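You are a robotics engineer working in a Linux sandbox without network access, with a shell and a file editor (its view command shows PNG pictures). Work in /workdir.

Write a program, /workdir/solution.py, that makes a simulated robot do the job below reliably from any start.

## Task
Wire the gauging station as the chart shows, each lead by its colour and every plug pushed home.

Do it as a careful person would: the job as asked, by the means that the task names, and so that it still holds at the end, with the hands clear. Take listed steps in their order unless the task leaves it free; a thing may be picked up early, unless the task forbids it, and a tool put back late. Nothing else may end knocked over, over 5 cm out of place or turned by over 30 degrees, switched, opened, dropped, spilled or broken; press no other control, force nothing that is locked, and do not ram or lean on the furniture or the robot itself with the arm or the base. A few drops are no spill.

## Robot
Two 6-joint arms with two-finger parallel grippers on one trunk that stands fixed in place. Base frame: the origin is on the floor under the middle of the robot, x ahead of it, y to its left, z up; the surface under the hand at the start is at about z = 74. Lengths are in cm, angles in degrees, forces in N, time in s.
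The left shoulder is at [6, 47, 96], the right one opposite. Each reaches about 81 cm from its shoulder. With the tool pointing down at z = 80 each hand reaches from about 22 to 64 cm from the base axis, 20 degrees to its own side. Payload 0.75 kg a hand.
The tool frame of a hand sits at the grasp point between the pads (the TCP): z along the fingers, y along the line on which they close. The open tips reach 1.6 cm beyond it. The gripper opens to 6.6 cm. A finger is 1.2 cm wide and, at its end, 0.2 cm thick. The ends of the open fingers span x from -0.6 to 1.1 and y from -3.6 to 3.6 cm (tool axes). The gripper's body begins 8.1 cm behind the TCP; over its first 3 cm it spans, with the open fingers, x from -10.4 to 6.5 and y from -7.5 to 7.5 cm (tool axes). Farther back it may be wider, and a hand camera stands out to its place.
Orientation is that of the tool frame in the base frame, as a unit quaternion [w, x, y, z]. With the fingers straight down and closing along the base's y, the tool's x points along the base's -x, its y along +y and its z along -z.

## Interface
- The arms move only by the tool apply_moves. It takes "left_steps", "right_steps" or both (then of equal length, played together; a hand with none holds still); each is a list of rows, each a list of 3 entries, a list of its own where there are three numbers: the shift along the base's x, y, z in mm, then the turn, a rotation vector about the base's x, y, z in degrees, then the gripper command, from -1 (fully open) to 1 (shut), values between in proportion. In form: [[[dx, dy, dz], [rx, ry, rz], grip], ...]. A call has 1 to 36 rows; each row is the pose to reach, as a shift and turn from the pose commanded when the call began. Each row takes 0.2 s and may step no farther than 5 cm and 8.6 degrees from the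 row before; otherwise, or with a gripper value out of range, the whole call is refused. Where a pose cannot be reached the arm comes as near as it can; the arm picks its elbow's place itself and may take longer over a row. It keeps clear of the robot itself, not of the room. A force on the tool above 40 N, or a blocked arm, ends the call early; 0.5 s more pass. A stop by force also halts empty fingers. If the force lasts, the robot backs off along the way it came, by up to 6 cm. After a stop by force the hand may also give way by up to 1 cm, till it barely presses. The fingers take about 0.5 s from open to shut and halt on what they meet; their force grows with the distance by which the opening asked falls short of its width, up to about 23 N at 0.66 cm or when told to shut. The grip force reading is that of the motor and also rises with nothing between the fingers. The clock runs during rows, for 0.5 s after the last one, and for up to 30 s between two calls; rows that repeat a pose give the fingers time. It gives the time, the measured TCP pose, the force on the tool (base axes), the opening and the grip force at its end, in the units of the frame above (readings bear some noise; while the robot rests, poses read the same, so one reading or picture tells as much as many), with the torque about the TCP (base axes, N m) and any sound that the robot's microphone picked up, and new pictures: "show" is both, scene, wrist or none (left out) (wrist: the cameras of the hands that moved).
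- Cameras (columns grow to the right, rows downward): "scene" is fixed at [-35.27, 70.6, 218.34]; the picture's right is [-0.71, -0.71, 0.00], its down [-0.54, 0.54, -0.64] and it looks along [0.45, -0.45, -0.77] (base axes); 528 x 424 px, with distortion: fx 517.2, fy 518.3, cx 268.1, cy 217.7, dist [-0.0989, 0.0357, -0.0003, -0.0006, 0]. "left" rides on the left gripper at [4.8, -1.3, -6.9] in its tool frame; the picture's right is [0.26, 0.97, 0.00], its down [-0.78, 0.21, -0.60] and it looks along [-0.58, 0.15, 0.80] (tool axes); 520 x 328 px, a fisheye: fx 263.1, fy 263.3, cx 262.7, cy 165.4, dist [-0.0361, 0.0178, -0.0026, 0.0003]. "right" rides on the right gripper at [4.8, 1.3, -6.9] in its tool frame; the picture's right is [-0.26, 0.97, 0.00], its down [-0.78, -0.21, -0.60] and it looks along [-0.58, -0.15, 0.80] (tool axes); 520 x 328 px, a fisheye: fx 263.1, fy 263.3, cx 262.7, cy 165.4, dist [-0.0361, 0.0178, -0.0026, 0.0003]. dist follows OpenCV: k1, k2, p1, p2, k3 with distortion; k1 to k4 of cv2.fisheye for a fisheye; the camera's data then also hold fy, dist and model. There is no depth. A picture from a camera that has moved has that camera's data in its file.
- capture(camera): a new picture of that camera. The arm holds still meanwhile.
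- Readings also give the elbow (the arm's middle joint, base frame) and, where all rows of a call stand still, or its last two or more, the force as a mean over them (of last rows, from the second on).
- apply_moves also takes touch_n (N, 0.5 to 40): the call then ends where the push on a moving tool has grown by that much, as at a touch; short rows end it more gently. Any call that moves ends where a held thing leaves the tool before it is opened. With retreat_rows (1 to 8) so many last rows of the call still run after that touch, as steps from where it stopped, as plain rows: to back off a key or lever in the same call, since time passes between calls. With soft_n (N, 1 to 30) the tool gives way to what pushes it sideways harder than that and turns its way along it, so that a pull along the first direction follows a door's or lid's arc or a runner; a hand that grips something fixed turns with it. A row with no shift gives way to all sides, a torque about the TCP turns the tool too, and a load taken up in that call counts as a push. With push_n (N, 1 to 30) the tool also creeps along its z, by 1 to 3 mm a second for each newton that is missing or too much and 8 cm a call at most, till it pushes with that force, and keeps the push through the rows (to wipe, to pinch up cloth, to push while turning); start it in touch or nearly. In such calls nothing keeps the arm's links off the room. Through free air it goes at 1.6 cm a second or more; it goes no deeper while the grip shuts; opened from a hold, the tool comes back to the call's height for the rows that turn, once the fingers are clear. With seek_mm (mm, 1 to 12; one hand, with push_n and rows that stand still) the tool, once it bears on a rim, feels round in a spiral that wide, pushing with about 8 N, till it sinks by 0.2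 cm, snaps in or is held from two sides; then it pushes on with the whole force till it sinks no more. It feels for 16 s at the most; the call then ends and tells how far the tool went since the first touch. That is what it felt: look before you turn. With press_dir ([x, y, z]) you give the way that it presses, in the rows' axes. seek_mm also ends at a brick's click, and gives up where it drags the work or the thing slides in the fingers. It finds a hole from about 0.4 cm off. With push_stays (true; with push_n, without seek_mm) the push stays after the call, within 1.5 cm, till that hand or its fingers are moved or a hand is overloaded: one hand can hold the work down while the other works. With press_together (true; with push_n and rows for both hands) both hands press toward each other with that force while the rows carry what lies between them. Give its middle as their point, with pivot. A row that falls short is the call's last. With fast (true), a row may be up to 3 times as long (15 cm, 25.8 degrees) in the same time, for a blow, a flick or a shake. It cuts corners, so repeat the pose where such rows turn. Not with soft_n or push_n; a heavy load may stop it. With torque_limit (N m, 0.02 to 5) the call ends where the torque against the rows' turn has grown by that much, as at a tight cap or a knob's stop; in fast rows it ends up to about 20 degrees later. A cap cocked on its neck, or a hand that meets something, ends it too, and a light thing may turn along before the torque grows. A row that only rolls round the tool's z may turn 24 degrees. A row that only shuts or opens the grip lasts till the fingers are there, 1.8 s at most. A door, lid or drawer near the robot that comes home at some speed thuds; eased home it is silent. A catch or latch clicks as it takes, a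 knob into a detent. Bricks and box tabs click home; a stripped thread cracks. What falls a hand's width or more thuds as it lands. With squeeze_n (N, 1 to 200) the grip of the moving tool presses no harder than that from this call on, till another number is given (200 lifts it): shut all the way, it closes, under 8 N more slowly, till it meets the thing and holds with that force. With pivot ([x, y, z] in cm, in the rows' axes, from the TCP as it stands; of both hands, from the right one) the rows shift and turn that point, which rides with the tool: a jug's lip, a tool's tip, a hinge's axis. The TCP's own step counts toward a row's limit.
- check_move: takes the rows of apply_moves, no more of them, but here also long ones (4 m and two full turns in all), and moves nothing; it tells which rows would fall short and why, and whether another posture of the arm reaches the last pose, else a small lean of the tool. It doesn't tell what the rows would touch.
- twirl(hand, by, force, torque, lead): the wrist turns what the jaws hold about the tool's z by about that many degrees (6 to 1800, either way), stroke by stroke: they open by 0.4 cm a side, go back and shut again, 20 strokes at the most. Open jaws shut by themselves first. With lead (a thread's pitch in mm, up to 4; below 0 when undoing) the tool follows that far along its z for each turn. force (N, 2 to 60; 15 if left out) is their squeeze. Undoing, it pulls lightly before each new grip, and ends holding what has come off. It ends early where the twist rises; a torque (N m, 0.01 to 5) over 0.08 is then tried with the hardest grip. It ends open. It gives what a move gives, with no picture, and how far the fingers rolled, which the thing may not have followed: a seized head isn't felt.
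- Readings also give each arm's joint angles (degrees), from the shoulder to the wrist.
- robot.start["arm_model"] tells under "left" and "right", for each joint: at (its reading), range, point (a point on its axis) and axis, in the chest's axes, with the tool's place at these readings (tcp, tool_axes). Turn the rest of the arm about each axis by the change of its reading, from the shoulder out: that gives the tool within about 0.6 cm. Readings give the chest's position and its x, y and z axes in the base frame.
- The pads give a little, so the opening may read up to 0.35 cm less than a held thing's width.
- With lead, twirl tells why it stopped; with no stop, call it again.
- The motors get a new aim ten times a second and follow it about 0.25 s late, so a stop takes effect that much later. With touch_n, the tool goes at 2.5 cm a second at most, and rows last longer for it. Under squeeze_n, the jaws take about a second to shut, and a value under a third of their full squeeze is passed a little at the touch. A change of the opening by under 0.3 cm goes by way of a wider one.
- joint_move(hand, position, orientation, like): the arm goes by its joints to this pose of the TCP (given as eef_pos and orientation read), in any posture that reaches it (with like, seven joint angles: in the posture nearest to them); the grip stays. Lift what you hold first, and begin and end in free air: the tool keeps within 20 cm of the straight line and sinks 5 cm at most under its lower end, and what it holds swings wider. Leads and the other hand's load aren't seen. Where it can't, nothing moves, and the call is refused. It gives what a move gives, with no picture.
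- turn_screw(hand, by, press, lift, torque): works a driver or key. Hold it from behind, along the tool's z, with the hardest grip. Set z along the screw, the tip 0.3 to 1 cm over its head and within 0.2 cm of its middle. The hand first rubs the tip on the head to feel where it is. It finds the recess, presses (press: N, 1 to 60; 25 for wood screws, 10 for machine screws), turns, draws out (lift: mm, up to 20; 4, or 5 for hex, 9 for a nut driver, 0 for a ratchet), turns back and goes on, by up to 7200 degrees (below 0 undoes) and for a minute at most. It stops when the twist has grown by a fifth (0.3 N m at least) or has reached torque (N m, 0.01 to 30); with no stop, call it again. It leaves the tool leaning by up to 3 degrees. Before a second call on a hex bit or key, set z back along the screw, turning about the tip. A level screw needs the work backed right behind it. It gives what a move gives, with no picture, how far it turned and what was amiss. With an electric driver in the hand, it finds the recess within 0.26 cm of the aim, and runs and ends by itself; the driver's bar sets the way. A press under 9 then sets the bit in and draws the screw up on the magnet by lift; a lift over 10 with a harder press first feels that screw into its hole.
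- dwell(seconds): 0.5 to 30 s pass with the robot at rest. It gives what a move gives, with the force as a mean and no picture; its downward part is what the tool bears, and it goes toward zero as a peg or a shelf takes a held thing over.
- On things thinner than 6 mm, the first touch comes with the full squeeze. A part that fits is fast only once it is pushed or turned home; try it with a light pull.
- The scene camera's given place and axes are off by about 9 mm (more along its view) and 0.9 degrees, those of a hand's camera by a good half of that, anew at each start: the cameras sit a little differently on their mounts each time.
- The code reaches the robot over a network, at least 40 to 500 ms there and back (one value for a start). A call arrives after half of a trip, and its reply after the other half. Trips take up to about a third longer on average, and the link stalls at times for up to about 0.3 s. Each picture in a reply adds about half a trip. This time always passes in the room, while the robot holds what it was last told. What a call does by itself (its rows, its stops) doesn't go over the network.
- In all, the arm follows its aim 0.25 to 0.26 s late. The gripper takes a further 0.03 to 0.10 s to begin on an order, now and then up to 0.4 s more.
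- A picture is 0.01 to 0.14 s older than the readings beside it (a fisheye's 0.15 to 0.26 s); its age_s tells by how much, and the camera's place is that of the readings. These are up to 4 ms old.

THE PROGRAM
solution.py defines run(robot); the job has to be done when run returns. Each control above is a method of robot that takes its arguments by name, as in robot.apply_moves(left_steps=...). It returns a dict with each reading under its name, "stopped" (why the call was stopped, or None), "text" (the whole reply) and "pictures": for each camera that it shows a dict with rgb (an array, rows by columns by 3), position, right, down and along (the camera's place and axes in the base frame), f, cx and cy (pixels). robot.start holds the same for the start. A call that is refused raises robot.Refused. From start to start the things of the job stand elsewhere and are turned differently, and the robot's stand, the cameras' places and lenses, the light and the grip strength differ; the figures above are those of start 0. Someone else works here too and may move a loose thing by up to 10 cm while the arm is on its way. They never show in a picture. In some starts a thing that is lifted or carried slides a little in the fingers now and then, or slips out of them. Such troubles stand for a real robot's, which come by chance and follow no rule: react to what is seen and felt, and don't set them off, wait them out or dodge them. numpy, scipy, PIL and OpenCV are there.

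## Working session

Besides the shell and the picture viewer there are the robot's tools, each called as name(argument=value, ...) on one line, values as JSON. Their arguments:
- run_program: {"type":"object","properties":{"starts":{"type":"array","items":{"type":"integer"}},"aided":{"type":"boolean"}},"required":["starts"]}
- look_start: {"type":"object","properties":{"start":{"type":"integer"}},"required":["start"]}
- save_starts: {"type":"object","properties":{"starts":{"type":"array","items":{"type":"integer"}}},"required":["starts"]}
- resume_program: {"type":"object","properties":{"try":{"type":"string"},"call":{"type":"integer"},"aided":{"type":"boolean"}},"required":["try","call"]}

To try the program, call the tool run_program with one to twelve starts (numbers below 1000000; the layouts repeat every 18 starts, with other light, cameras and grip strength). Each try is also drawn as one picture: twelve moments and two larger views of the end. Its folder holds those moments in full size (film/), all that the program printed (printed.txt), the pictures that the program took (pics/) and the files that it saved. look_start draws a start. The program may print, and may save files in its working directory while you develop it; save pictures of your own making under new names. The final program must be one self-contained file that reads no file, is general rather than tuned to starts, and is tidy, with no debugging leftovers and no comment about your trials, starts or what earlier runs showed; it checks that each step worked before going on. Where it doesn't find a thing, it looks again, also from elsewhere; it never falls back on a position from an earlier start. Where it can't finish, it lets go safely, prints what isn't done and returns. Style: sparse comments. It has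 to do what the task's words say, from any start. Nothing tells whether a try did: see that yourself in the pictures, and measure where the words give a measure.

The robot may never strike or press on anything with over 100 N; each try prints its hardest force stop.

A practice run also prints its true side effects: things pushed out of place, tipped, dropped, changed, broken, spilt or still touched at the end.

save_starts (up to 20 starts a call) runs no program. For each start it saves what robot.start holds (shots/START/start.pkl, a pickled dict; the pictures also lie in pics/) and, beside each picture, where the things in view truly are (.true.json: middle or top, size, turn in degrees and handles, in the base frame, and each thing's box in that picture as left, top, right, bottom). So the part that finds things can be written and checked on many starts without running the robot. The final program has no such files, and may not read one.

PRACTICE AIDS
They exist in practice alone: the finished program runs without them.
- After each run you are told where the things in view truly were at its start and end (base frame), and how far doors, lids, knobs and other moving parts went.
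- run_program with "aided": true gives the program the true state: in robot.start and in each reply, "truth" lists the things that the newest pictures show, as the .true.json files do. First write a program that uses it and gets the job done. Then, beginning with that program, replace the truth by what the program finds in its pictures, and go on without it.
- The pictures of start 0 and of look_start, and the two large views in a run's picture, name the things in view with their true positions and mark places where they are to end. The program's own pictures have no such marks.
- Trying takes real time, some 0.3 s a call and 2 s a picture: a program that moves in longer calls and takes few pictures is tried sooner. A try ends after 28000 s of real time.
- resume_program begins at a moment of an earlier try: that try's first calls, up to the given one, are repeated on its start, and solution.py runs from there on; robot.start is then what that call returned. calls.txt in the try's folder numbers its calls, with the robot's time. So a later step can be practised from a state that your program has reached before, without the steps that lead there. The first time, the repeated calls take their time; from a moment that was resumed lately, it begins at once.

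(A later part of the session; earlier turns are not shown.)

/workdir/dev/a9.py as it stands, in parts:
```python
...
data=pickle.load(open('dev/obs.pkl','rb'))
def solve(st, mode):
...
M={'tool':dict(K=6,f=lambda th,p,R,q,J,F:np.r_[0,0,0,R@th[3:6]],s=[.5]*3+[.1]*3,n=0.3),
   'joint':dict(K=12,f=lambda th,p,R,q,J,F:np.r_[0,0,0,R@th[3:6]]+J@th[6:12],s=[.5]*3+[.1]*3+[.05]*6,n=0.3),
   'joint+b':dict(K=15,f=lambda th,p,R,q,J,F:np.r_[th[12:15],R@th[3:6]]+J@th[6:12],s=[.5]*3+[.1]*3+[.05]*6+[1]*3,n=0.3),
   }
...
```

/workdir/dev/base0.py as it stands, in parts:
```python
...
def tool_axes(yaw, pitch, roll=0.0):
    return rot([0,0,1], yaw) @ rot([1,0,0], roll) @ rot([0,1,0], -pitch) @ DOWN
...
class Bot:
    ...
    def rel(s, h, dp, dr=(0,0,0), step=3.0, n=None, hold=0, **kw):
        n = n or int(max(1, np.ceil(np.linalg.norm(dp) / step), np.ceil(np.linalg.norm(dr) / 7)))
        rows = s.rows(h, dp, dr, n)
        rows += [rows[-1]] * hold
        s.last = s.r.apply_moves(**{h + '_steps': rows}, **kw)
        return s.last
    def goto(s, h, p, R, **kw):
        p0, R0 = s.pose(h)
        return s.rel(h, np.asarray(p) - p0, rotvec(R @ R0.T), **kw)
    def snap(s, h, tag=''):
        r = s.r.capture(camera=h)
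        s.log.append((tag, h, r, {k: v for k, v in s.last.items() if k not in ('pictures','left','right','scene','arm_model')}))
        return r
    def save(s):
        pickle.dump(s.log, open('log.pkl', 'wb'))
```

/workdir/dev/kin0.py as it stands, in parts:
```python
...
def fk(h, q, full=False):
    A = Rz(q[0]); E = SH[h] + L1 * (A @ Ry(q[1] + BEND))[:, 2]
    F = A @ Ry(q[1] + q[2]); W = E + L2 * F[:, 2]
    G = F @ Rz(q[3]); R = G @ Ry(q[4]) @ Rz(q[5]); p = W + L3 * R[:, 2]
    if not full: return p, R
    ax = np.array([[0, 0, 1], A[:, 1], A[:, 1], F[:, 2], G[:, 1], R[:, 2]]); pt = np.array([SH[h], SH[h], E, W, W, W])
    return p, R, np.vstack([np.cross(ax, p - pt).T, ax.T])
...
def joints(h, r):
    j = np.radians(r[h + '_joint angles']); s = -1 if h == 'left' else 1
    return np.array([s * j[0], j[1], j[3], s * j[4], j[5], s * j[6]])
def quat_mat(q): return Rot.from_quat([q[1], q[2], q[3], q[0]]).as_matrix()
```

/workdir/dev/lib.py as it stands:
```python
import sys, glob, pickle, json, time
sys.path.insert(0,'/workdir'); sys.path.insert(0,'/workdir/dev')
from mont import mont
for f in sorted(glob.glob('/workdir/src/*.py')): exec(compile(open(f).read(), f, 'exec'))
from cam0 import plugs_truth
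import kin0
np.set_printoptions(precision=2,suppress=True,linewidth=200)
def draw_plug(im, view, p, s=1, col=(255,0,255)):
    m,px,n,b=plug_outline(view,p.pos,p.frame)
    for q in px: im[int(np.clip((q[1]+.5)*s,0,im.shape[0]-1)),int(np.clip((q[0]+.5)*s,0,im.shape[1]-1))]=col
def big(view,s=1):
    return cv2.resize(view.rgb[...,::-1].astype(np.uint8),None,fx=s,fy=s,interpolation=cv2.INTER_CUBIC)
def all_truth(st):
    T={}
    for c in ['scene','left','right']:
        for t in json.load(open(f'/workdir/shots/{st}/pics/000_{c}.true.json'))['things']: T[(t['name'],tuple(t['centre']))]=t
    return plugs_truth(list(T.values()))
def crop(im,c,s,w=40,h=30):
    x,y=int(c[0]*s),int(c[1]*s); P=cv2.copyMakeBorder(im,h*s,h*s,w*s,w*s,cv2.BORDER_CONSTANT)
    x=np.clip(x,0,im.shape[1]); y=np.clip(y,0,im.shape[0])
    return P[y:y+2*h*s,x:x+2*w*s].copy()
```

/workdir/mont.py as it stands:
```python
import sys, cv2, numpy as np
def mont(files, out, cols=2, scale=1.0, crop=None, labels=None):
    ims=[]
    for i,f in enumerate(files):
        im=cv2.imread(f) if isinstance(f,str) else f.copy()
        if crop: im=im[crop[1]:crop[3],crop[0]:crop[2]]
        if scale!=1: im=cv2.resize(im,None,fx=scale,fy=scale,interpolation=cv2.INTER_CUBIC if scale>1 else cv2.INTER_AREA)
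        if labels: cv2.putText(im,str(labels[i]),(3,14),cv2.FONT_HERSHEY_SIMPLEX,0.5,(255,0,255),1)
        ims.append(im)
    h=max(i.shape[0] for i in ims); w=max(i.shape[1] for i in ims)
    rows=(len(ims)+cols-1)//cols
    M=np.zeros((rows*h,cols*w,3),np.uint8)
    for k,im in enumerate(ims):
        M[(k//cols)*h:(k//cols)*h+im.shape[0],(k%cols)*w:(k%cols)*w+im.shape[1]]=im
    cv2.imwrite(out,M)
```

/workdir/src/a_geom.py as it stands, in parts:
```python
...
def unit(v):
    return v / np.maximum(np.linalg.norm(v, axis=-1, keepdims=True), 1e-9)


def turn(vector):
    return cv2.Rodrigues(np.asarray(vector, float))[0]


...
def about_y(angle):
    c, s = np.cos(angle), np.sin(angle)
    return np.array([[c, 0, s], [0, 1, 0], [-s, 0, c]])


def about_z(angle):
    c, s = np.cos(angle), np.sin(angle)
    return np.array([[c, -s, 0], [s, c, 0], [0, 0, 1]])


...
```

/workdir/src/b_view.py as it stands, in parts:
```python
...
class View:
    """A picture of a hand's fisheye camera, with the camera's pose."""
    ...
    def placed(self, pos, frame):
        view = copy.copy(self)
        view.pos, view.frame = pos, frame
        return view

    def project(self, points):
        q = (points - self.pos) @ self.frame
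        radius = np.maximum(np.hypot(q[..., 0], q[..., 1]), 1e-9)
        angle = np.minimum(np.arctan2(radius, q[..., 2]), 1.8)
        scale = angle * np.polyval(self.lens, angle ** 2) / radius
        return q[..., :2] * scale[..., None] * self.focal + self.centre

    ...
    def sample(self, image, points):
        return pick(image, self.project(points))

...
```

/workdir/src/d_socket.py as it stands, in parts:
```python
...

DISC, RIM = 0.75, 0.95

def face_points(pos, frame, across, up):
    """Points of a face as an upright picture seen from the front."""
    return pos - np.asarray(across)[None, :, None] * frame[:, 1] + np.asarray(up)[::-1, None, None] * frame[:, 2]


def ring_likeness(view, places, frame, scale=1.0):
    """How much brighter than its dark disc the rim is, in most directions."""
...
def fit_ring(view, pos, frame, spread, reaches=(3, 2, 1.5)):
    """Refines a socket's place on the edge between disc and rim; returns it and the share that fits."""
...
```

```bash
cd /workdir; cat > dev/a10.py <<'EOF'
from lib import *
import a9
from a9 import data, solve, M
YS=np.array([28.33,22.33,16.35,3.72,-1.63,-6.98,-12.36,-17.73,-29.4,-42.36])
acc=[[] for _ in YS]; allv={}
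for st,xf in ((0,51.55),(4,56.54),(8,56.5)):
    log=pickle.load(open(f'runs/007_start{st}/log.pkl','rb'))
    D,tr=data[st]
    for i,d in enumerate(D): D[i]=d[:4]+([o for o in d[4] if o[0] not in (3,4,5)],d[5])
    x,rr,S,cost,cams,pre=solve(st,M['joint'])
    for i,(tag,h,cap,rd) in enumerate(log):
        v=View(cap['pictures'][h]); vc=v.placed(cams[i][0].pos,cams[i][0].frame); so=[]
        for k,y in enumerate(YS):
            P=np.array([xf,y,78.0]); r=unit(P-vc.pos)
            if r[0]<0.45 or ring_likeness(vc,P[None],np.eye(3))[0]<0.2: continue
            pos,s=fit_ring(vc,P,np.eye(3),(2,2,2))
            if s>0.95 and np.linalg.norm(vc.project(pos)-vc.project(P))<2.5:
                so.append((k,v.pos+v.frame@vc.frame.T@(pos-vc.pos),s))
                rg=np.linalg.norm(P-vc.pos); P2=vc.pos+unit(pos-vc.pos)*rg
                if rg<27 and r[0]>0.7: acc[k].append((rg,vc.sample(vc.grey,face_points(P2,np.eye(3),np.arange(-2.6,2.61,.05),np.arange(-1.2,3.21,.05)))))
        D[i]=D[i][:4]+(so,D[i][5])
pickle.dump(data,open('dev/obs.pkl','wb'))
T=[]
for a in acc:
    ts=np.array([t/np.median(t[60:80,28:76]) for r,t in a]); m=np.median(ts,0); print(len(a),end=' ')
    T.append(m)
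pickle.dump(T,open('dev/tiles.pkl','wb'))
mont([cv2.cvtColor(np.clip(t/np.percentile(t,99.5)*230,0,255).astype(np.uint8),cv2.COLOR_GRAY2BGR) for t in T],'v/c.png',5,2)
EOF
python3 dev/a10.py; cat > dev/a11.py <<'EOF'
from lib import *
from a9 import *
def grav(q):
    up=np.sin(q[1]+.2); fo=np.sin(q[1]+q[2]); G=about_y(q[1]+q[2])@about_z(q[3]); z=(G@about_y(q[4]))[:,2]
    g=-Z; 
    t4=np.cross(z,g)@G[:,2]; t5=np.cross(z,g)@G[:,1]
    return np.array([0,up+0.7*fo+0.15*z[0],fo+0.22*z[0],t4,t5,0])
M['grav']=dict(K=18,f=lambda th,p,R,q,J,F:np.r_[0,0,0,R@th[3:6]]+J@(th[6:12]+th[12:18]*grav(q)),s=[.5]*3+[.01]*3+[.05]*6+[.03]*6,n=0.15,jn=1)
M['grav+F']=dict(K=24,f=lambda th,p,R,q,J,F:np.r_[0,0,0,R@th[3:6]]+J@(th[6:12]+th[12:18]*grav(q)+th[18:24]*(J[:3].T@F)/400),s=[.5]*3+[.01]*3+[.05]*6+[.03]*6+[.01]*6,n=0.15,jn=1)
M['joint']['s']=[.5]*3+[.01]*3+[.05]*6; M['joint']['jn']=1; M['joint']['n']=0.15
for st in (0,4,8):
    for name in ('joint','grav','grav+F'):
        m=M[name]
        x,rr,S,cost,cams,pre=solve(st,m); K=m['K']
        nz=x[60+2*K:].reshape(-1,6)
        print(st,name,'cost %.0f'%cost,'px',np.median(np.abs(rr[:,3:5])).round(2),'noise',nz.std(0)*57)
        for a in (0,1):
            th=x[60+a*K:60+(a+1)*K]; print('    ',th[:3],np.degrees(th[3:6]),np.degrees(th[6:12]),np.degrees(th[12:18]),np.degrees(th[18:]))
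    print(S.T); 
    for lo,hi in ((5,20),(20,25),(25,35),(35,60)):
        s=(rr[:,0]==0)&(rr[:,1]>lo)&(rr[:,1]<hi)
        if s.any(): print('range ratio',lo,hi,s.sum(),np.median(rr[s,2]).round(3),rr[s,2].std().round(3),end=';')
    print()
EOF
python3 dev/a11.py
```

```text
2 8 16 6 9 7 9 22 5 0 0 joint cost 301 px 0.07 noise [0.09 0.13 0.12 0.09 0.11 0.06]
     [ 0.    0.6  -0.54] [ 0.84 -0.21 -0.02] [ 2.04  1.27 -1.65 -3.5   3.82 -0.81] [] []
     [ 0.35  0.38 -0.67] [-0.38  0.3   0.04] [ 0.13  0.15  0.05  0.24 -0.63  1.18] [] []
0 grav cost 294 px 0.08 noise [0.09 0.13 0.12 0.08 0.11 0.05]
     [-0.04  0.57 -0.45] [ 0.82 -0.18 -0.02] [ 2.05  0.92 -2.02 -3.5   3.78 -0.72] [0.   0.12 0.57 0.55 0.04 0.  ] []
     [ 0.33  0.38 -0.71] [-0.39  0.24  0.04] [ 0.12  0.54 -0.72  0.27 -0.66  1.15] [ 0.   -0.29  0.85  0.05  0.21  0.  ] []
0 grav+F cost 283 px 0.07 noise [0.08 0.12 0.12 0.08 0.11 0.05]
     [-0.04  0.56 -0.45] [ 0.77 -0.16 -0.03] [ 2.04  0.57 -1.88 -3.49  3.71 -0.74] [0.   0.4  0.48 0.63 0.12 0.  ] [ 0.14 -0.14 -0.09 -0.45  0.18  0.  ]
     [ 0.34  0.38 -0.72] [-0.41  0.22  0.05] [ 0.11  0.73 -0.5   0.26 -0.6   1.15] [ 0.   -0.44  0.52  0.07  0.23  0.  ] [ 0.09  0.18  0.08 -0.06 -0.09  0.  ]
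[[ 51.53  51.54  51.55  51.5   51.5   51.52  51.55  51.55  51.57  51.57]
 [ 28.41  22.38  16.37   3.71  -1.65  -7.01 -12.37 -17.74 -29.4  -42.34]
 [ 78.13  78.1   78.07  78.04  78.02  77.99  77.94  77.93  77.89  77.84]]
range ratio 5 20 5 1.072 0.007;range ratio 20 25 43 1.066 0.02;range ratio 25 35 64 1.077 0.031;range ratio 35 60 33 0.974 0.055;
4 joint cost 139 px 0.06 noise [0.05 0.09 0.07 0.04 0.05 0.04]
     [ 0.56 -0.2  -0.62] [-0.43 -0.25  0.12] [-0.4  -0.52  0.84 -0.23 -2.2   2.85] [] []
     [-0.06 -0.08 -0.3 ] [-0.11 -0.18 -0.04] [-0.52  0.47 -0.31  1.53 -0.2  -1.03] [] []
4 grav cost 131 px 0.06 noise [0.05 0.08 0.07 0.04 0.05 0.03]
     [ 0.55 -0.19 -0.67] [-0.41 -0.27  0.12] [-0.39  0.14  0.31 -0.24 -2.25  2.85] [ 0.   -0.46  0.56 -0.1  -0.09  0.  ] []
     [-0.08 -0.09 -0.32] [-0.11 -0.21 -0.04] [-0.52  0.82 -0.82  1.56 -0.23 -1.05] [ 0.   -0.28  0.55  0.02  0.32  0.  ] []
4 grav+F cost 124 px 0.06 noise [0.05 0.07 0.06 0.04 0.05 0.03]
     [ 0.55 -0.19 -0.66] [-0.4  -0.27  0.12] [-0.39  0.32  0.57 -0.23 -2.23  2.84] [ 0.   -0.64  0.25 -0.08 -0.11  0.  ] [ 0.07  0.18  0.12 -0.04 -0.09  0.  ]
     [-0.07 -0.09 -0.33] [-0.11 -0.23 -0.04] [-0.52  0.9  -0.75  1.55 -0.21 -1.05] [ 0.   -0.33  0.45  0.08  0.3   0.  ] [ 0.11  0.02  0.05 -0.23 -0.08  0.  ]
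[[ 56.54  56.54  56.54  56.52  56.52  56.52  56.52  56.52  56.51  56.49]
 [ 28.28  22.32  16.36   3.75  -1.61  -6.97 -12.34 -17.71 -29.35 -42.29]
 [ 77.89  77.89  77.89  77.91  77.9   77.91  77.9   77.91  77.92  77.94]]
range ratio 20 25 25 1.075 0.013;range ratio 25 35 75 1.082 0.032;range ratio 35 60 58 1.001 0.064;
8 joint cost 127 px 0.06 noise [0.05 0.06 0.03 0.04 0.03 0.03]
     [ 0.07  0.28 -0.13] [-0.22  0.15  0.23] [ 0.21 -0.03  0.1  -0.66 -0.15  5.73] [] []
     [-0.3  0.2  0.4] [ 0.07 -0.41 -0.09] [-0.18  1.13 -1.56 -0.78  2.68 -2.2 ] [] []
8 grav cost 116 px 0.06 noise [0.06 0.04 0.04 0.03 0.03 0.02]
     [ 0.06  0.28 -0.14] [-0.24  0.15  0.23] [ 0.2   0.11 -0.15 -0.67 -0.17  5.73] [ 0.   -0.1   0.27 -0.02  0.03  0.  ] []
     [-0.33  0.19  0.38] [-0.01 -0.52 -0.09] [-0.19  1.91 -2.35 -0.77  2.67 -2.26] [ 0.   -0.64  0.89  0.4   0.27  0.  ] []
8 grav+F cost 114 px 0.06 noise [0.06 0.04 0.04 0.03 0.03 0.02]
     [ 0.06  0.28 -0.15] [-0.25  0.15  0.23] [ 0.2   0.08 -0.18 -0.66 -0.18  5.72] [ 0.   -0.05  0.3  -0.04  0.01  0.  ] [ 0.05 -0.03 -0.03 -0.03  0.04  0.  ]
     [-0.33  0.19  0.37] [-0.01 -0.53 -0.09] [-0.2   1.94 -2.34 -0.77  2.66 -2.26] [ 0.   -0.68  0.86  0.41  0.25  0.  ] [ 0.11  0.12 -0.   -0.06  0.01  0.  ]
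[[ 56.54  56.55  56.55  56.52  56.5   56.5   56.51  56.53  56.56  56.59]
 [ 28.34  22.36  16.37   3.73  -1.64  -7.   -12.37 -17.74 -29.39 -42.39]
 [ 77.97  77.96  77.96  77.97  77.98  77.99  77.98  77.97  77.96  77.95]]
range ratio 20 25 33 1.059 0.015;range ratio 25 35 58 1.058 0.036;range ratio 35 60 53 0.985 0.073;
numpy/_core/fromnumeric.py:3860: RuntimeWarning: Mean of empty slice.
  return _methods._mean(a, axis=axis, dtype=dtype,
numpy/_core/_methods.py:144: RuntimeWarning: invalid value encountered in scalar divide
  ret = ret.dtype.type(ret / rcount)
/workdir/dev/a10.py:28: RuntimeWarning: invalid value encountered in cast
  mont([cv2.cvtColor(np.clip(t/np.percentile(t,99.5)*230,0,255).astype(np.uint8),cv2.COLOR_GRAY2BGR) for t in T],'v/c.png',5,2)
Traceback (most recent call last):
  File "/workdir/dev/a10.py", line 28, in <module>
    mont([cv2.cvtColor(np.clip(t/np.percentile(t,99.5)*230,0,255).astype(np.uint8),cv2.COLOR_GRAY2BGR) for t in T],'v/c.png',5,2)
          ~~~~~~~~~~~~^^^^^^^^^^^^^^^^^^^^^^^^^^^^^^^^^^^^^^^^^^^^^^^^^^^^^^^^^^^^^^^^^^^^^^^^^^^^^^^^
cv2.error: OpenCV(4.12.0) :-1: error: (-5:Bad argument) in function 'cvtColor'
> Overload resolution failed:
>  - src is not a numpy array, neither a scalar
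>  - Expected Ptr<cv::UMat> for argument 'src'
```

View /workdir/v/c.png

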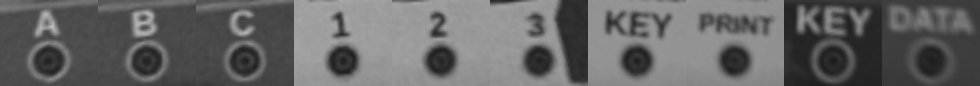

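```bash
cd /workdir; sed -i 's/^DISC, RIM = 0.75, 0.95/DISC, RIM = 0.8, 1.0/' src/d_socket.py; cat > dev/exp6.py <<'EOF'
def run(robot):
    b = Bot(robot)
    def go(h, p, R):
        b.goto(h, p, R, hold=1); b.goto(h, p, R, hold=2)
    go('left', [36, 30, 104], tool_axes(0, 0))
    go('right', [34, -30, 104], tool_axes(0, 0))
    go('right', [36, -42, 112], tool_axes(0, 55))
    go('left', [36, 35, 112], tool_axes(0, 55))
    for g in (-1, -0.4, 0.1, 0.55, 1):
        for h in ('left', 'right'):
            b.grip[h] = g; b.rel(h, [0, 0, 0], n=6); b.snap(h, 'open')
    b.grip['right'] = -1; b.grip['left'] = 0.1
    go('right', [32, -8, 108], tool_axes(45, 52))
    for yaw in (0, -30, -60, -90, -120, -150, -180, -150, -60, 30, 60, 90):
        go('left', [48, 18, 103], tool_axes(yaw, 0)); b.snap('right', 'carve')
    b.save()
EOF
cat dev/base0.py dev/exp6.py > solution.py
```

```text
(no output)
```

run_program(starts=[4])

```text
start 4: the program ran to its end; ended at 80 s after 66 calls; force stops 0; side effects: none; picture: runs/009_start4/film.png
truly, at the start (base frame, cm): red lead middle [44.3, -1.9, 74.3]; red plug middle [39.5, 20.1, 74.7], turned -54.0 degrees; red plug middle [47.3, -24.1, 74.7], turned 83.0 degrees; yellow lead middle [47.0, 3.6, 74.3]; yellow plug middle [44.2, 25.9, 74.7], turned -136.0 degrees; yellow plug middle [49.4, -18.7, 74.7], turned 61.0 degrees; blue lead middle [41.8, 2.3, 74.5]; blue plug middle [51.7, 15.1, 74.8], turned 40.0 degrees; blue plug middle [36.2, -12.9, 74.7], turned -164.0 degrees; green lead middle [41.2, -9.9, 74.4]; green plug middle [39.5, 6.5, 74.8], turned 96.0 degrees; green plug middle [43.1, -26.2, 74.7], turned -53.0 degrees; white lead middle [50.6, -20.9, 74.3]; white plug middle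 [51.2, -0.4, 74.7], turned -102.0 degrees; white plug middle [49.3, -41.4, 74.7], turned 141.0 degrees
truly, at the end (base frame, cm): red lead middle [44.3, -1.9, 74.3]; red plug middle [39.5, 20.1, 74.7], turned -54.0 degrees; red plug middle [47.3, -24.1, 74.7], turned 83.0 degrees; yellow lead middle [47.0, 3.6, 74.3]; yellow plug middle [44.2, 25.9, 74.7], turned -136.0 degrees; yellow plug middle [49.4, -18.7, 74.7], turned 61.0 degrees; blue lead middle [41.8, 2.3, 74.5]; blue plug middle [51.7, 15.1, 74.8], turned 40.0 degrees; blue plug middle [36.2, -12.9, 74.7], turned -164.0 degrees; green lead middle [41.2, -9.9, 74.4]; green plug middle [39.5, 6.5, 74.8], turned 96.0 degrees; green plug middle [43.1, -26.2, 74.7], turned -53.0 degrees; white lead middle [50.6, -20.9, 74.3]; white plug middle [51.2, -0.4, 74.7], turned -102.0 degrees; white plug middle [49.3, -41.4, 74.7], turned 141.0 degrees; wiring chart middle [79.9, -3.0, 92.3], turned -91.0 degrees
```

```bash
cd /workdir; cat > dev/a12.py <<'EOF'
from lib import *
log=pickle.load(open('runs/009_start4/log.pkl','rb'))
ims=[l[2]['pictures'][l[1]]['rgb'][...,::-1].copy() for l in log]
print([(l[1],l[3][l[1]+'_width']) for l in log[:10]])
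mont(ims[10:],'v/c.png',4,1.3,crop=(110,0,410,300))
g=lambda im:(255*(im/255.)**0.6).astype(np.uint8)
mont([g(ims[i]) for i in (1,3,5,7)],'v/d.png',2,1.5)
EOF
python3 dev/a12.py
```

```text
[('left', 6.6), ('right', 6.6), ('left', 4.6), ('right', 4.6), ('left', 2.99), ('right', 2.99), ('left', 1.5), ('right', 1.5), ('left', 0.0), ('right', 0.0)]
```

View /workdir/v/c.png

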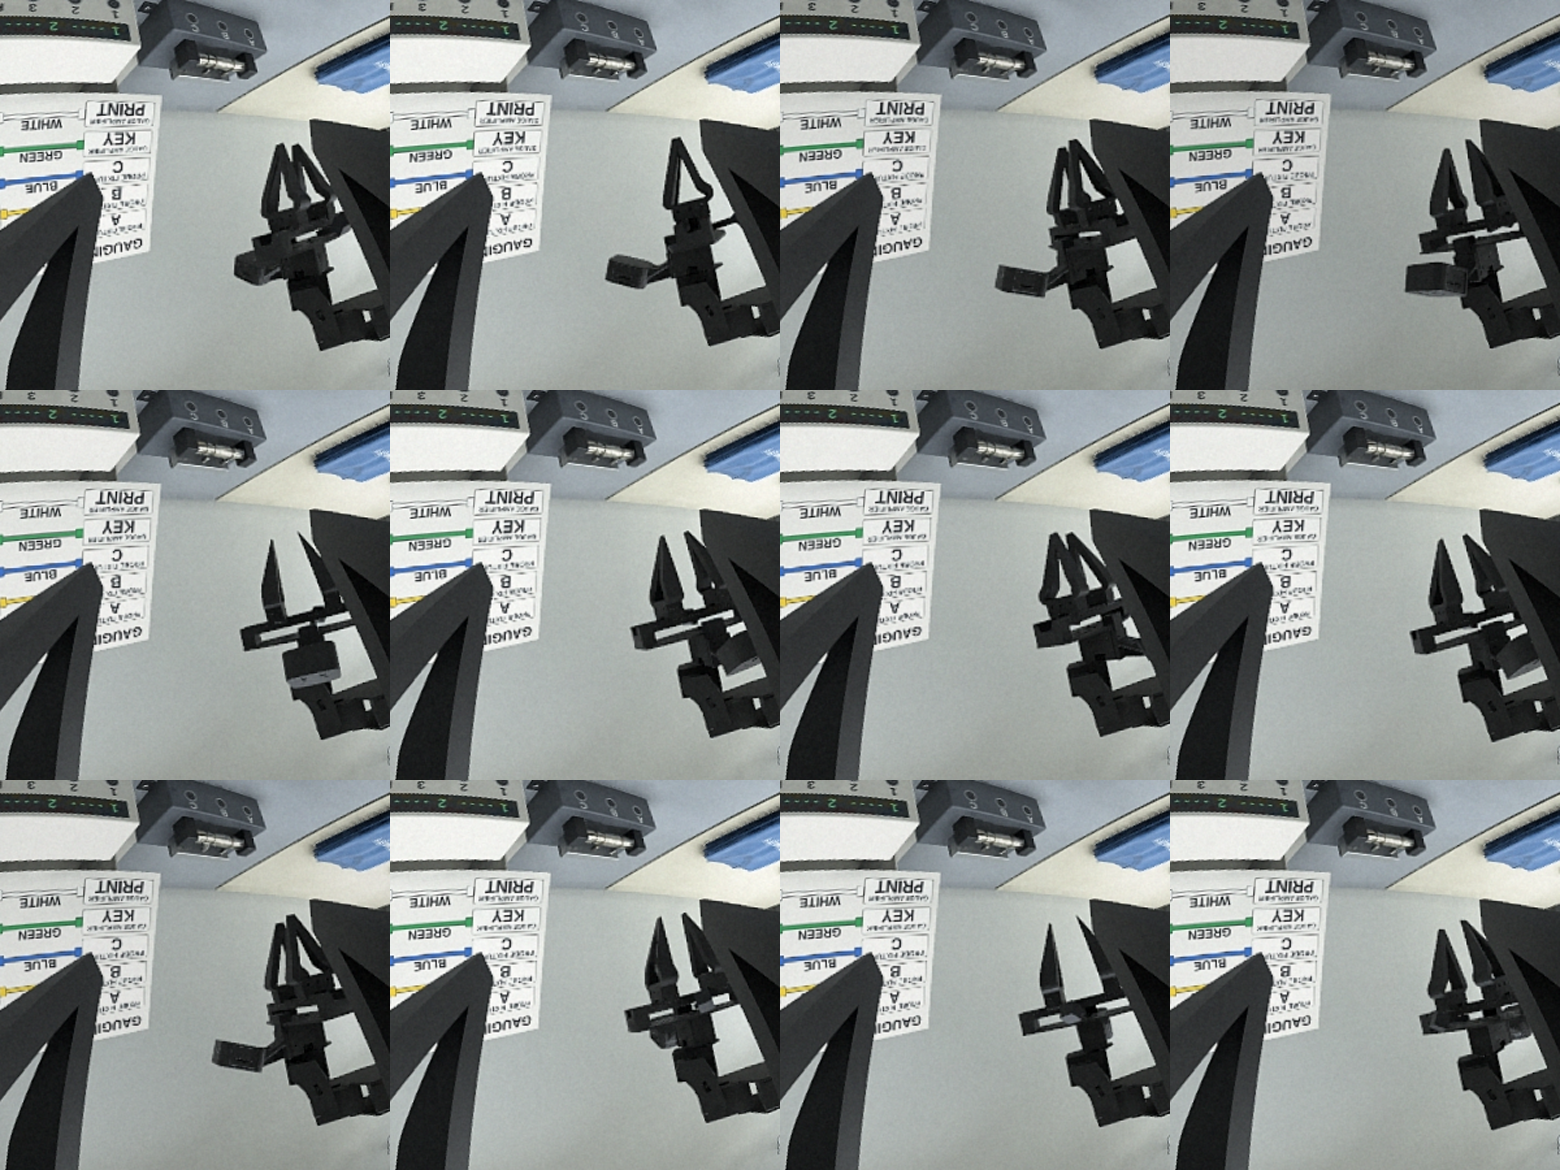

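View /workdir/v/d.png

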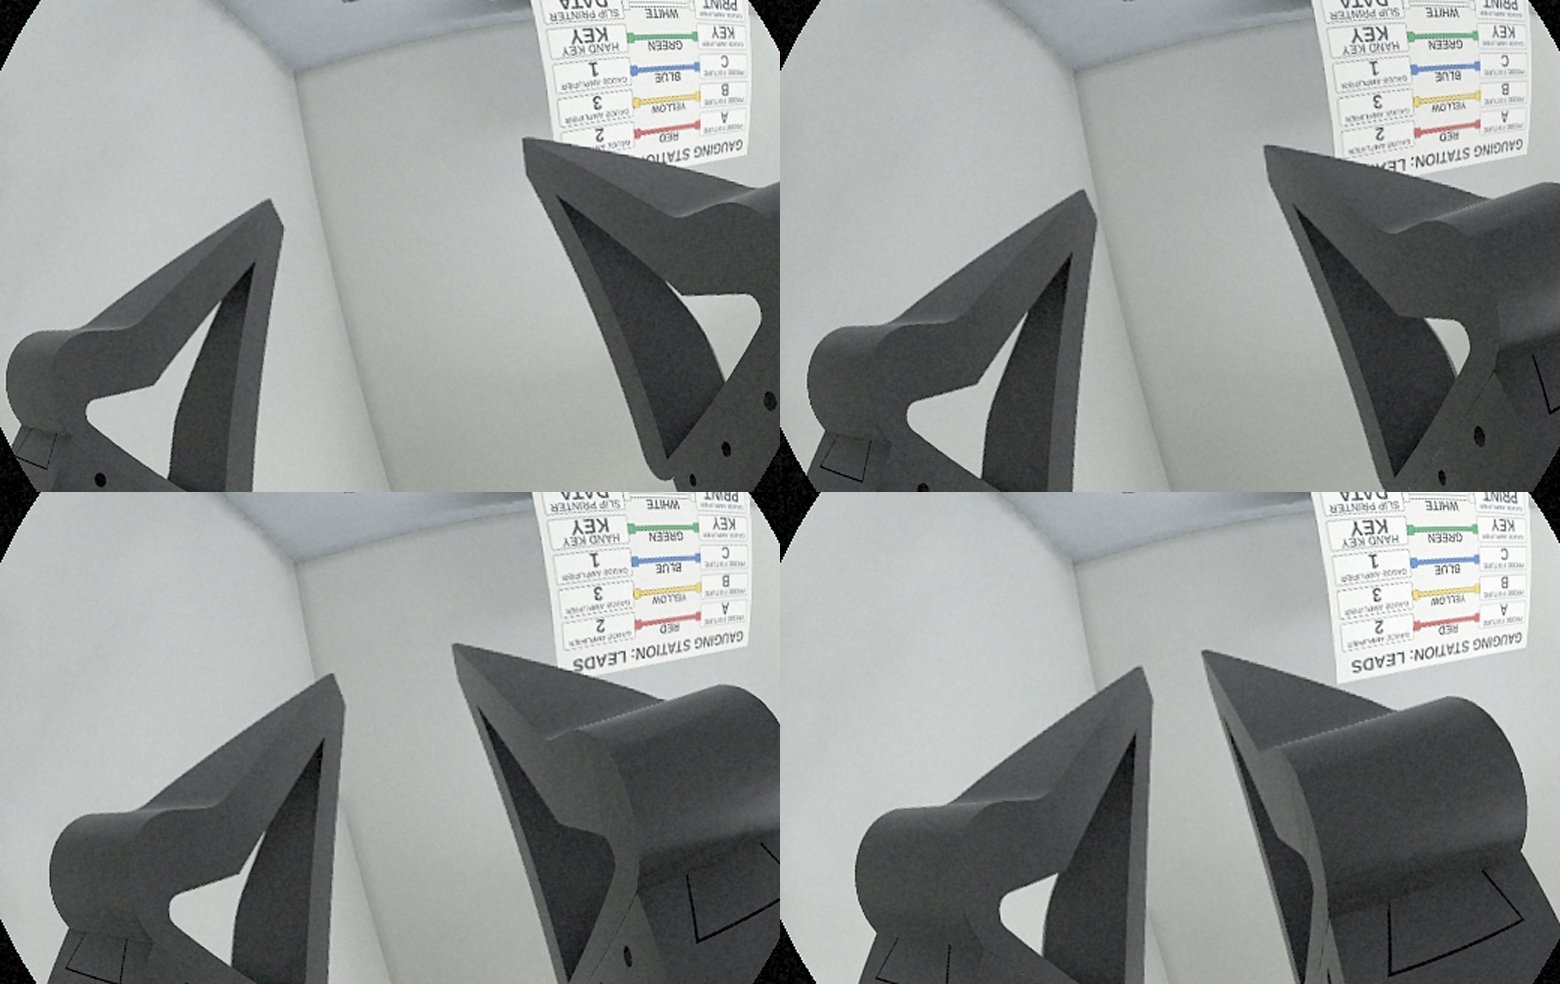

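```bash
cd /workdir; cat > dev/cal4.py <<'EOF'
from lib import *
TH={'left':([0.56,-0.2,-0.62],[-0.43,-0.25,0.12],[-0.4,-0.52,0.84,-0.23,-2.2,2.85]),'right':([-0.06,-0.08,-0.3],[-0.11,-0.18,-0.04],[-0.52,0.47,-0.31,1.53,-0.2,-1.03])}
def true_tool(h,rd): return kin0.fk(h,kin0.joints(h,rd)+np.radians(TH[h][2]))
def true_view(h,cap,rd):
    v=View(cap['pictures'][h]); p=np.array(rd[h+'_eef_pos']); R=kin0.quat_mat(rd[h+'_orientation'])
    cp=R.T@(v.pos-p)+TH[h][0]; cR=turn(np.radians(TH[h][1]))@R.T@v.frame
    P,Q=true_tool(h,rd); return v.placed(P+Q@cp,Q@cR), v.placed(cp,cR)
EOF
cat > dev/a13.py <<'EOF'
from cal4 import *
log=pickle.load(open('runs/009_start4/log.pkl','rb'))
s=0.2
G=np.stack(np.meshgrid(np.arange(-12,9,s),np.arange(-9,9,s),np.arange(-17,3,s),indexing='ij'),-1).astype(np.float32)
cnt=np.zeros(G.shape[:3])
for tag,h,cap,rd in log[10:]:
    v,_=true_view(h,cap,rd); P,Q=true_tool('left',rd)
    m=(v.grey>110).astype(np.float32)
    cnt+=v.sample(m,G@Q.T+P)>0.7
occ=cnt<=1
def draw(a,o0,o1):
    im=np.where(a,60,255).astype(np.uint8); im=cv2.cvtColor(cv2.resize(im,None,fx=7,fy=7,interpolation=cv2.INTER_NEAREST),cv2.COLOR_GRAY2BGR)
    for k in range(-20,20):
        x=int((k-o1)/s*7+3); y=int((k-o0)/s*7+3); c=(0,0,255) if k==0 else (255,150,0) if k%5==0 else (190,190,190)
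        cv2.line(im,(x,0),(x,2000),c,1); cv2.line(im,(0,y),(2000,y),c,1)
    return im
mont([draw(occ.any(1).T,-17,-12),draw(occ.any(0).T,-17,-9)],'v/c.png',2)
for z in (1,0,-2,-4,-6,-7,-8,-9,-10,-11,-12,-13,-15):
    k=int(round((z+17)/s)); P=G[:,:,k][occ[:,:,k]]
    out=''
    for lo,hi in ((-12,-4),(-4,3.6),(3.6,9)):
        Q=P[(P[:,0]>=lo)&(P[:,0]<hi)]
        if len(Q): out+=' x %.1f..%.1f y %.1f..%.1f |'%(Q[:,0].min(),Q[:,0].max(),Q[:,1].min(),Q[:,1].max())
    print(z,out)
EOF
python3 dev/a13.py
```

```text
1 
0  x -0.4..0.8 y -2.2..2.2 |
-2  x -1.4..1.8 y -3.4..3.6 |
-4  x -2.4..3.0 y -4.2..4.0 | x 4.6..7.6 y -2.6..-1.0 |
-6  x -2.2..2.4 y -4.6..4.6 |
-7  x -2.6..3.4 y -4.6..5.8 | x 3.8..7.4 y -5.6..-0.8 |
-8  x -3.2..3.4 y -7.6..7.6 | x 3.6..8.8 y -5.4..5.8 |
-9  x -4.6..-4.2 y -6.2..-0.2 | x -4.0..2.4 y -7.8..7.6 | x 4.2..8.8 y -3.0..3.8 |
-10  x -10.8..-4.2 y -5.8..3.0 | x -4.0..3.4 y -8.2..5.8 | x 3.6..8.8 y 5.0..5.8 |
-11  x -11.2..-4.2 y -2.6..2.6 | x -4.0..1.6 y -2.6..2.6 |
-12  x -10.4..-4.2 y -2.6..2.8 | x -4.0..1.6 y -2.6..3.0 |
-13  x -8.4..-4.2 y -2.2..2.4 | x -4.0..2.2 y -2.6..2.4 |
-15  x -2.6..1.6 y -2.0..1.6 |
```

View /workdir/v/c.png

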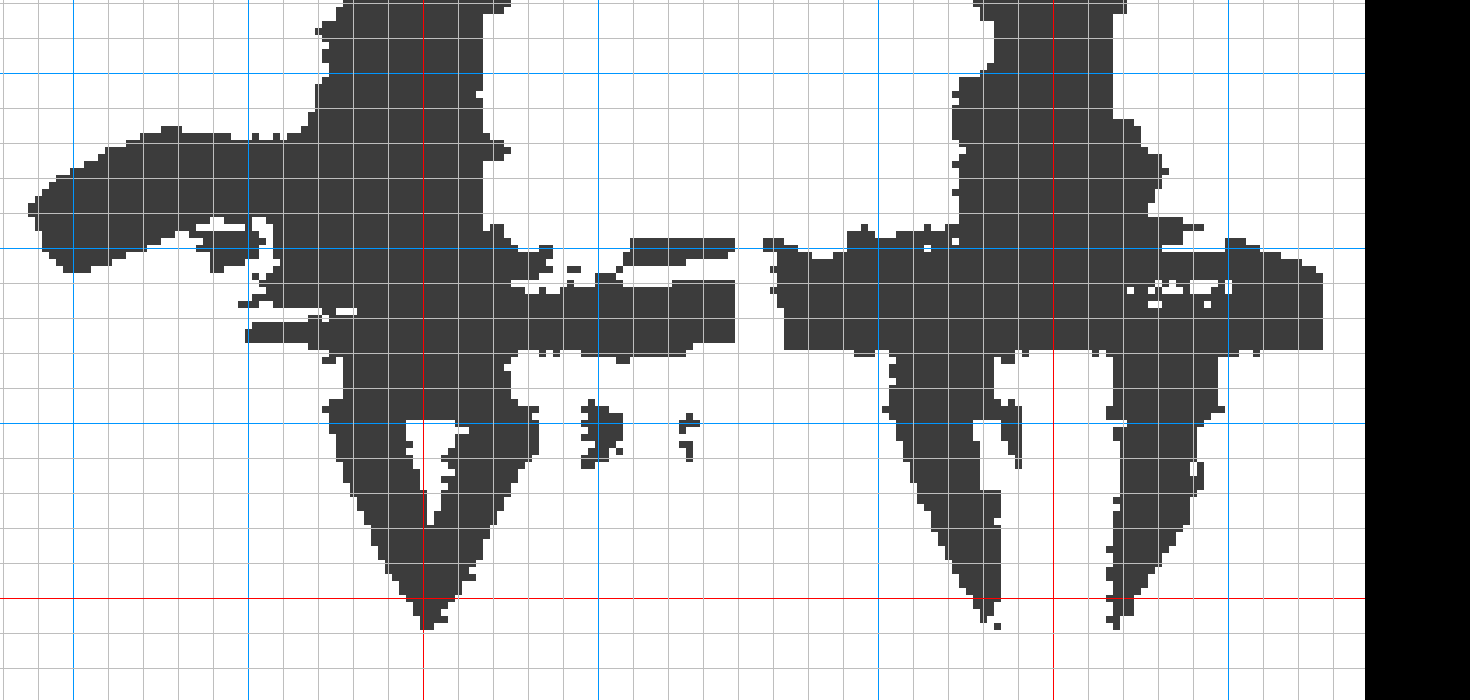

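```bash
cd /workdir; cat > dev/a14.py <<'EOF'
from cal4 import *
from scipy.optimize import minimize
log=pickle.load(open('runs/009_start4/log.pkl','rb'))
items=[]
for tag,h,cap,rd in log[:8]:
    _,v=true_view(h,cap,rd); m=(cv2.GaussianBlur(v.grey,(0,0),0.7)<85).astype(np.uint8)
    m=cv2.morphologyEx(m,cv2.MORPH_OPEN,np.ones((3,3),np.uint8))
    n,lab,stt,_=cv2.connectedComponentsWithStats(m); m=np.isin(lab,[k for k in range(1,n) if stt[k,4]>3000]).astype(np.uint8)
    cs,_=cv2.findContours(m,cv2.RETR_EXTERNAL,cv2.CHAIN_APPROX_NONE); m=np.zeros_like(m); cv2.drawContours(m,cs,-1,1,-1)
    items.append((v,rd[h+'_width'],m))
def pieces(x):
    blade=x[:15].reshape(5,3); xc,zc,r,tc=x[15:19]; base=x[19:31].reshape(4,3)
    kn=np.c_[xc+r*np.cos(np.arange(12)*np.pi/6),zc+r*np.sin(np.arange(12)*np.pi/6),np.full(12,tc)]
    return [blade,kn,base]
def cloud(pc,w,s): return np.r_[np.c_[pc[:,0],np.full(len(pc),s*w/2),pc[:,1]],np.c_[pc[:,0],s*(w/2+pc[:,2]),pc[:,1]]]
def poly(v,C):
    q=(C-v.pos)@v.frame; o=cv2.convexHull((q[:,:2]/np.maximum(q[:,2:],0.05)).astype(np.float32),returnPoints=False).ravel()
    A=C[o]; B=np.roll(A,-1,0); t=np.linspace(0,1,12,endpoint=False)[None,:,None]
    return v.project((A[:,None]*(1-t)+B[:,None]*t).reshape(-1,3))
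def render(v,w,x):
    m=np.zeros(v.grey.shape,np.uint8)
    for pc in pieces(x):
        for s in (-1,1):
            t=np.zeros_like(m); cv2.fillPoly(t,[np.round(poly(v,cloud(pc,w,s))*16).astype(np.int32)],255,cv2.LINE_AA,4); m=np.maximum(m,t)
    return m/255.
x0=np.array([-0.3,1.6,0.2, 0.5,1.6,0.2, 2.5,-3.6,2.2, -2.5,-5.2,2.2, 0,-6,2.2, 2.4,-4.9,0.9,2.2, 2.3,-5.5,2.3, 2.3,-7.5,2.3, -2.3,-7.5,2.3, -2.3,-5.5,2.3])
def res(x):
    return np.concatenate([(cv2.GaussianBlur(((render(v,w,x)-m)*v.free).astype(np.float32),(0,0),1.5))[::2,::2].ravel() for v,w,m in items]+[(x-x0)/0.7])
x=x0.copy()
for it in range(14):
    f=res(x); d=0.04 if it<8 else 0.02; J=np.array([(res(x+d*e)-res(x-d*e))/(2*d) for e in np.eye(len(x))],np.float32).T
    x-=np.linalg.solve(J.T@J+np.eye(len(x))*20,J.T@f)*1.0
    if it%3==1: print(it,(f**2).sum())
print(pieces(x)[0],x[15:19],pieces(x)[2]); np.save('dev/finger.npy',x)
ims=[]
for v,w,m in [items[i] for i in (0,1,5,6)]:
    im=(255*(big(v)/255.)**0.6).astype(np.uint8); r=(render(v,w,x)>0.5).astype(np.uint8); im[cv2.morphologyEx(r,cv2.MORPH_GRADIENT,np.ones((2,2),np.uint8))>0]=(255,0,255); ims.append(im)
mont(ims,'v/c.png',2,1.3)
EOF
time python3 dev/a14.py
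```

```text
1 19483.23385867764
4 12110.950106365864
7 8860.824279294611
10 7677.517928028976
13 7543.340144500674
[[-0.05  1.49  0.2 ]
 [ 0.66  1.59  0.22]
 [ 1.74 -3.41  2.35]
 [-1.04 -5.21  2.2 ]
 [-0.69 -5.71  2.64]] [ 1.74 -5.03  0.94  2.57] [[ 1.84 -5.37  2.63]
 [ 2.23 -7.43  2.27]
 [-2.28 -7.51  2.3 ]
 [-2.33 -6.79  2.3 ]]
real	0m12.305s
user	0m12.934s
sys	0m0.873s
```

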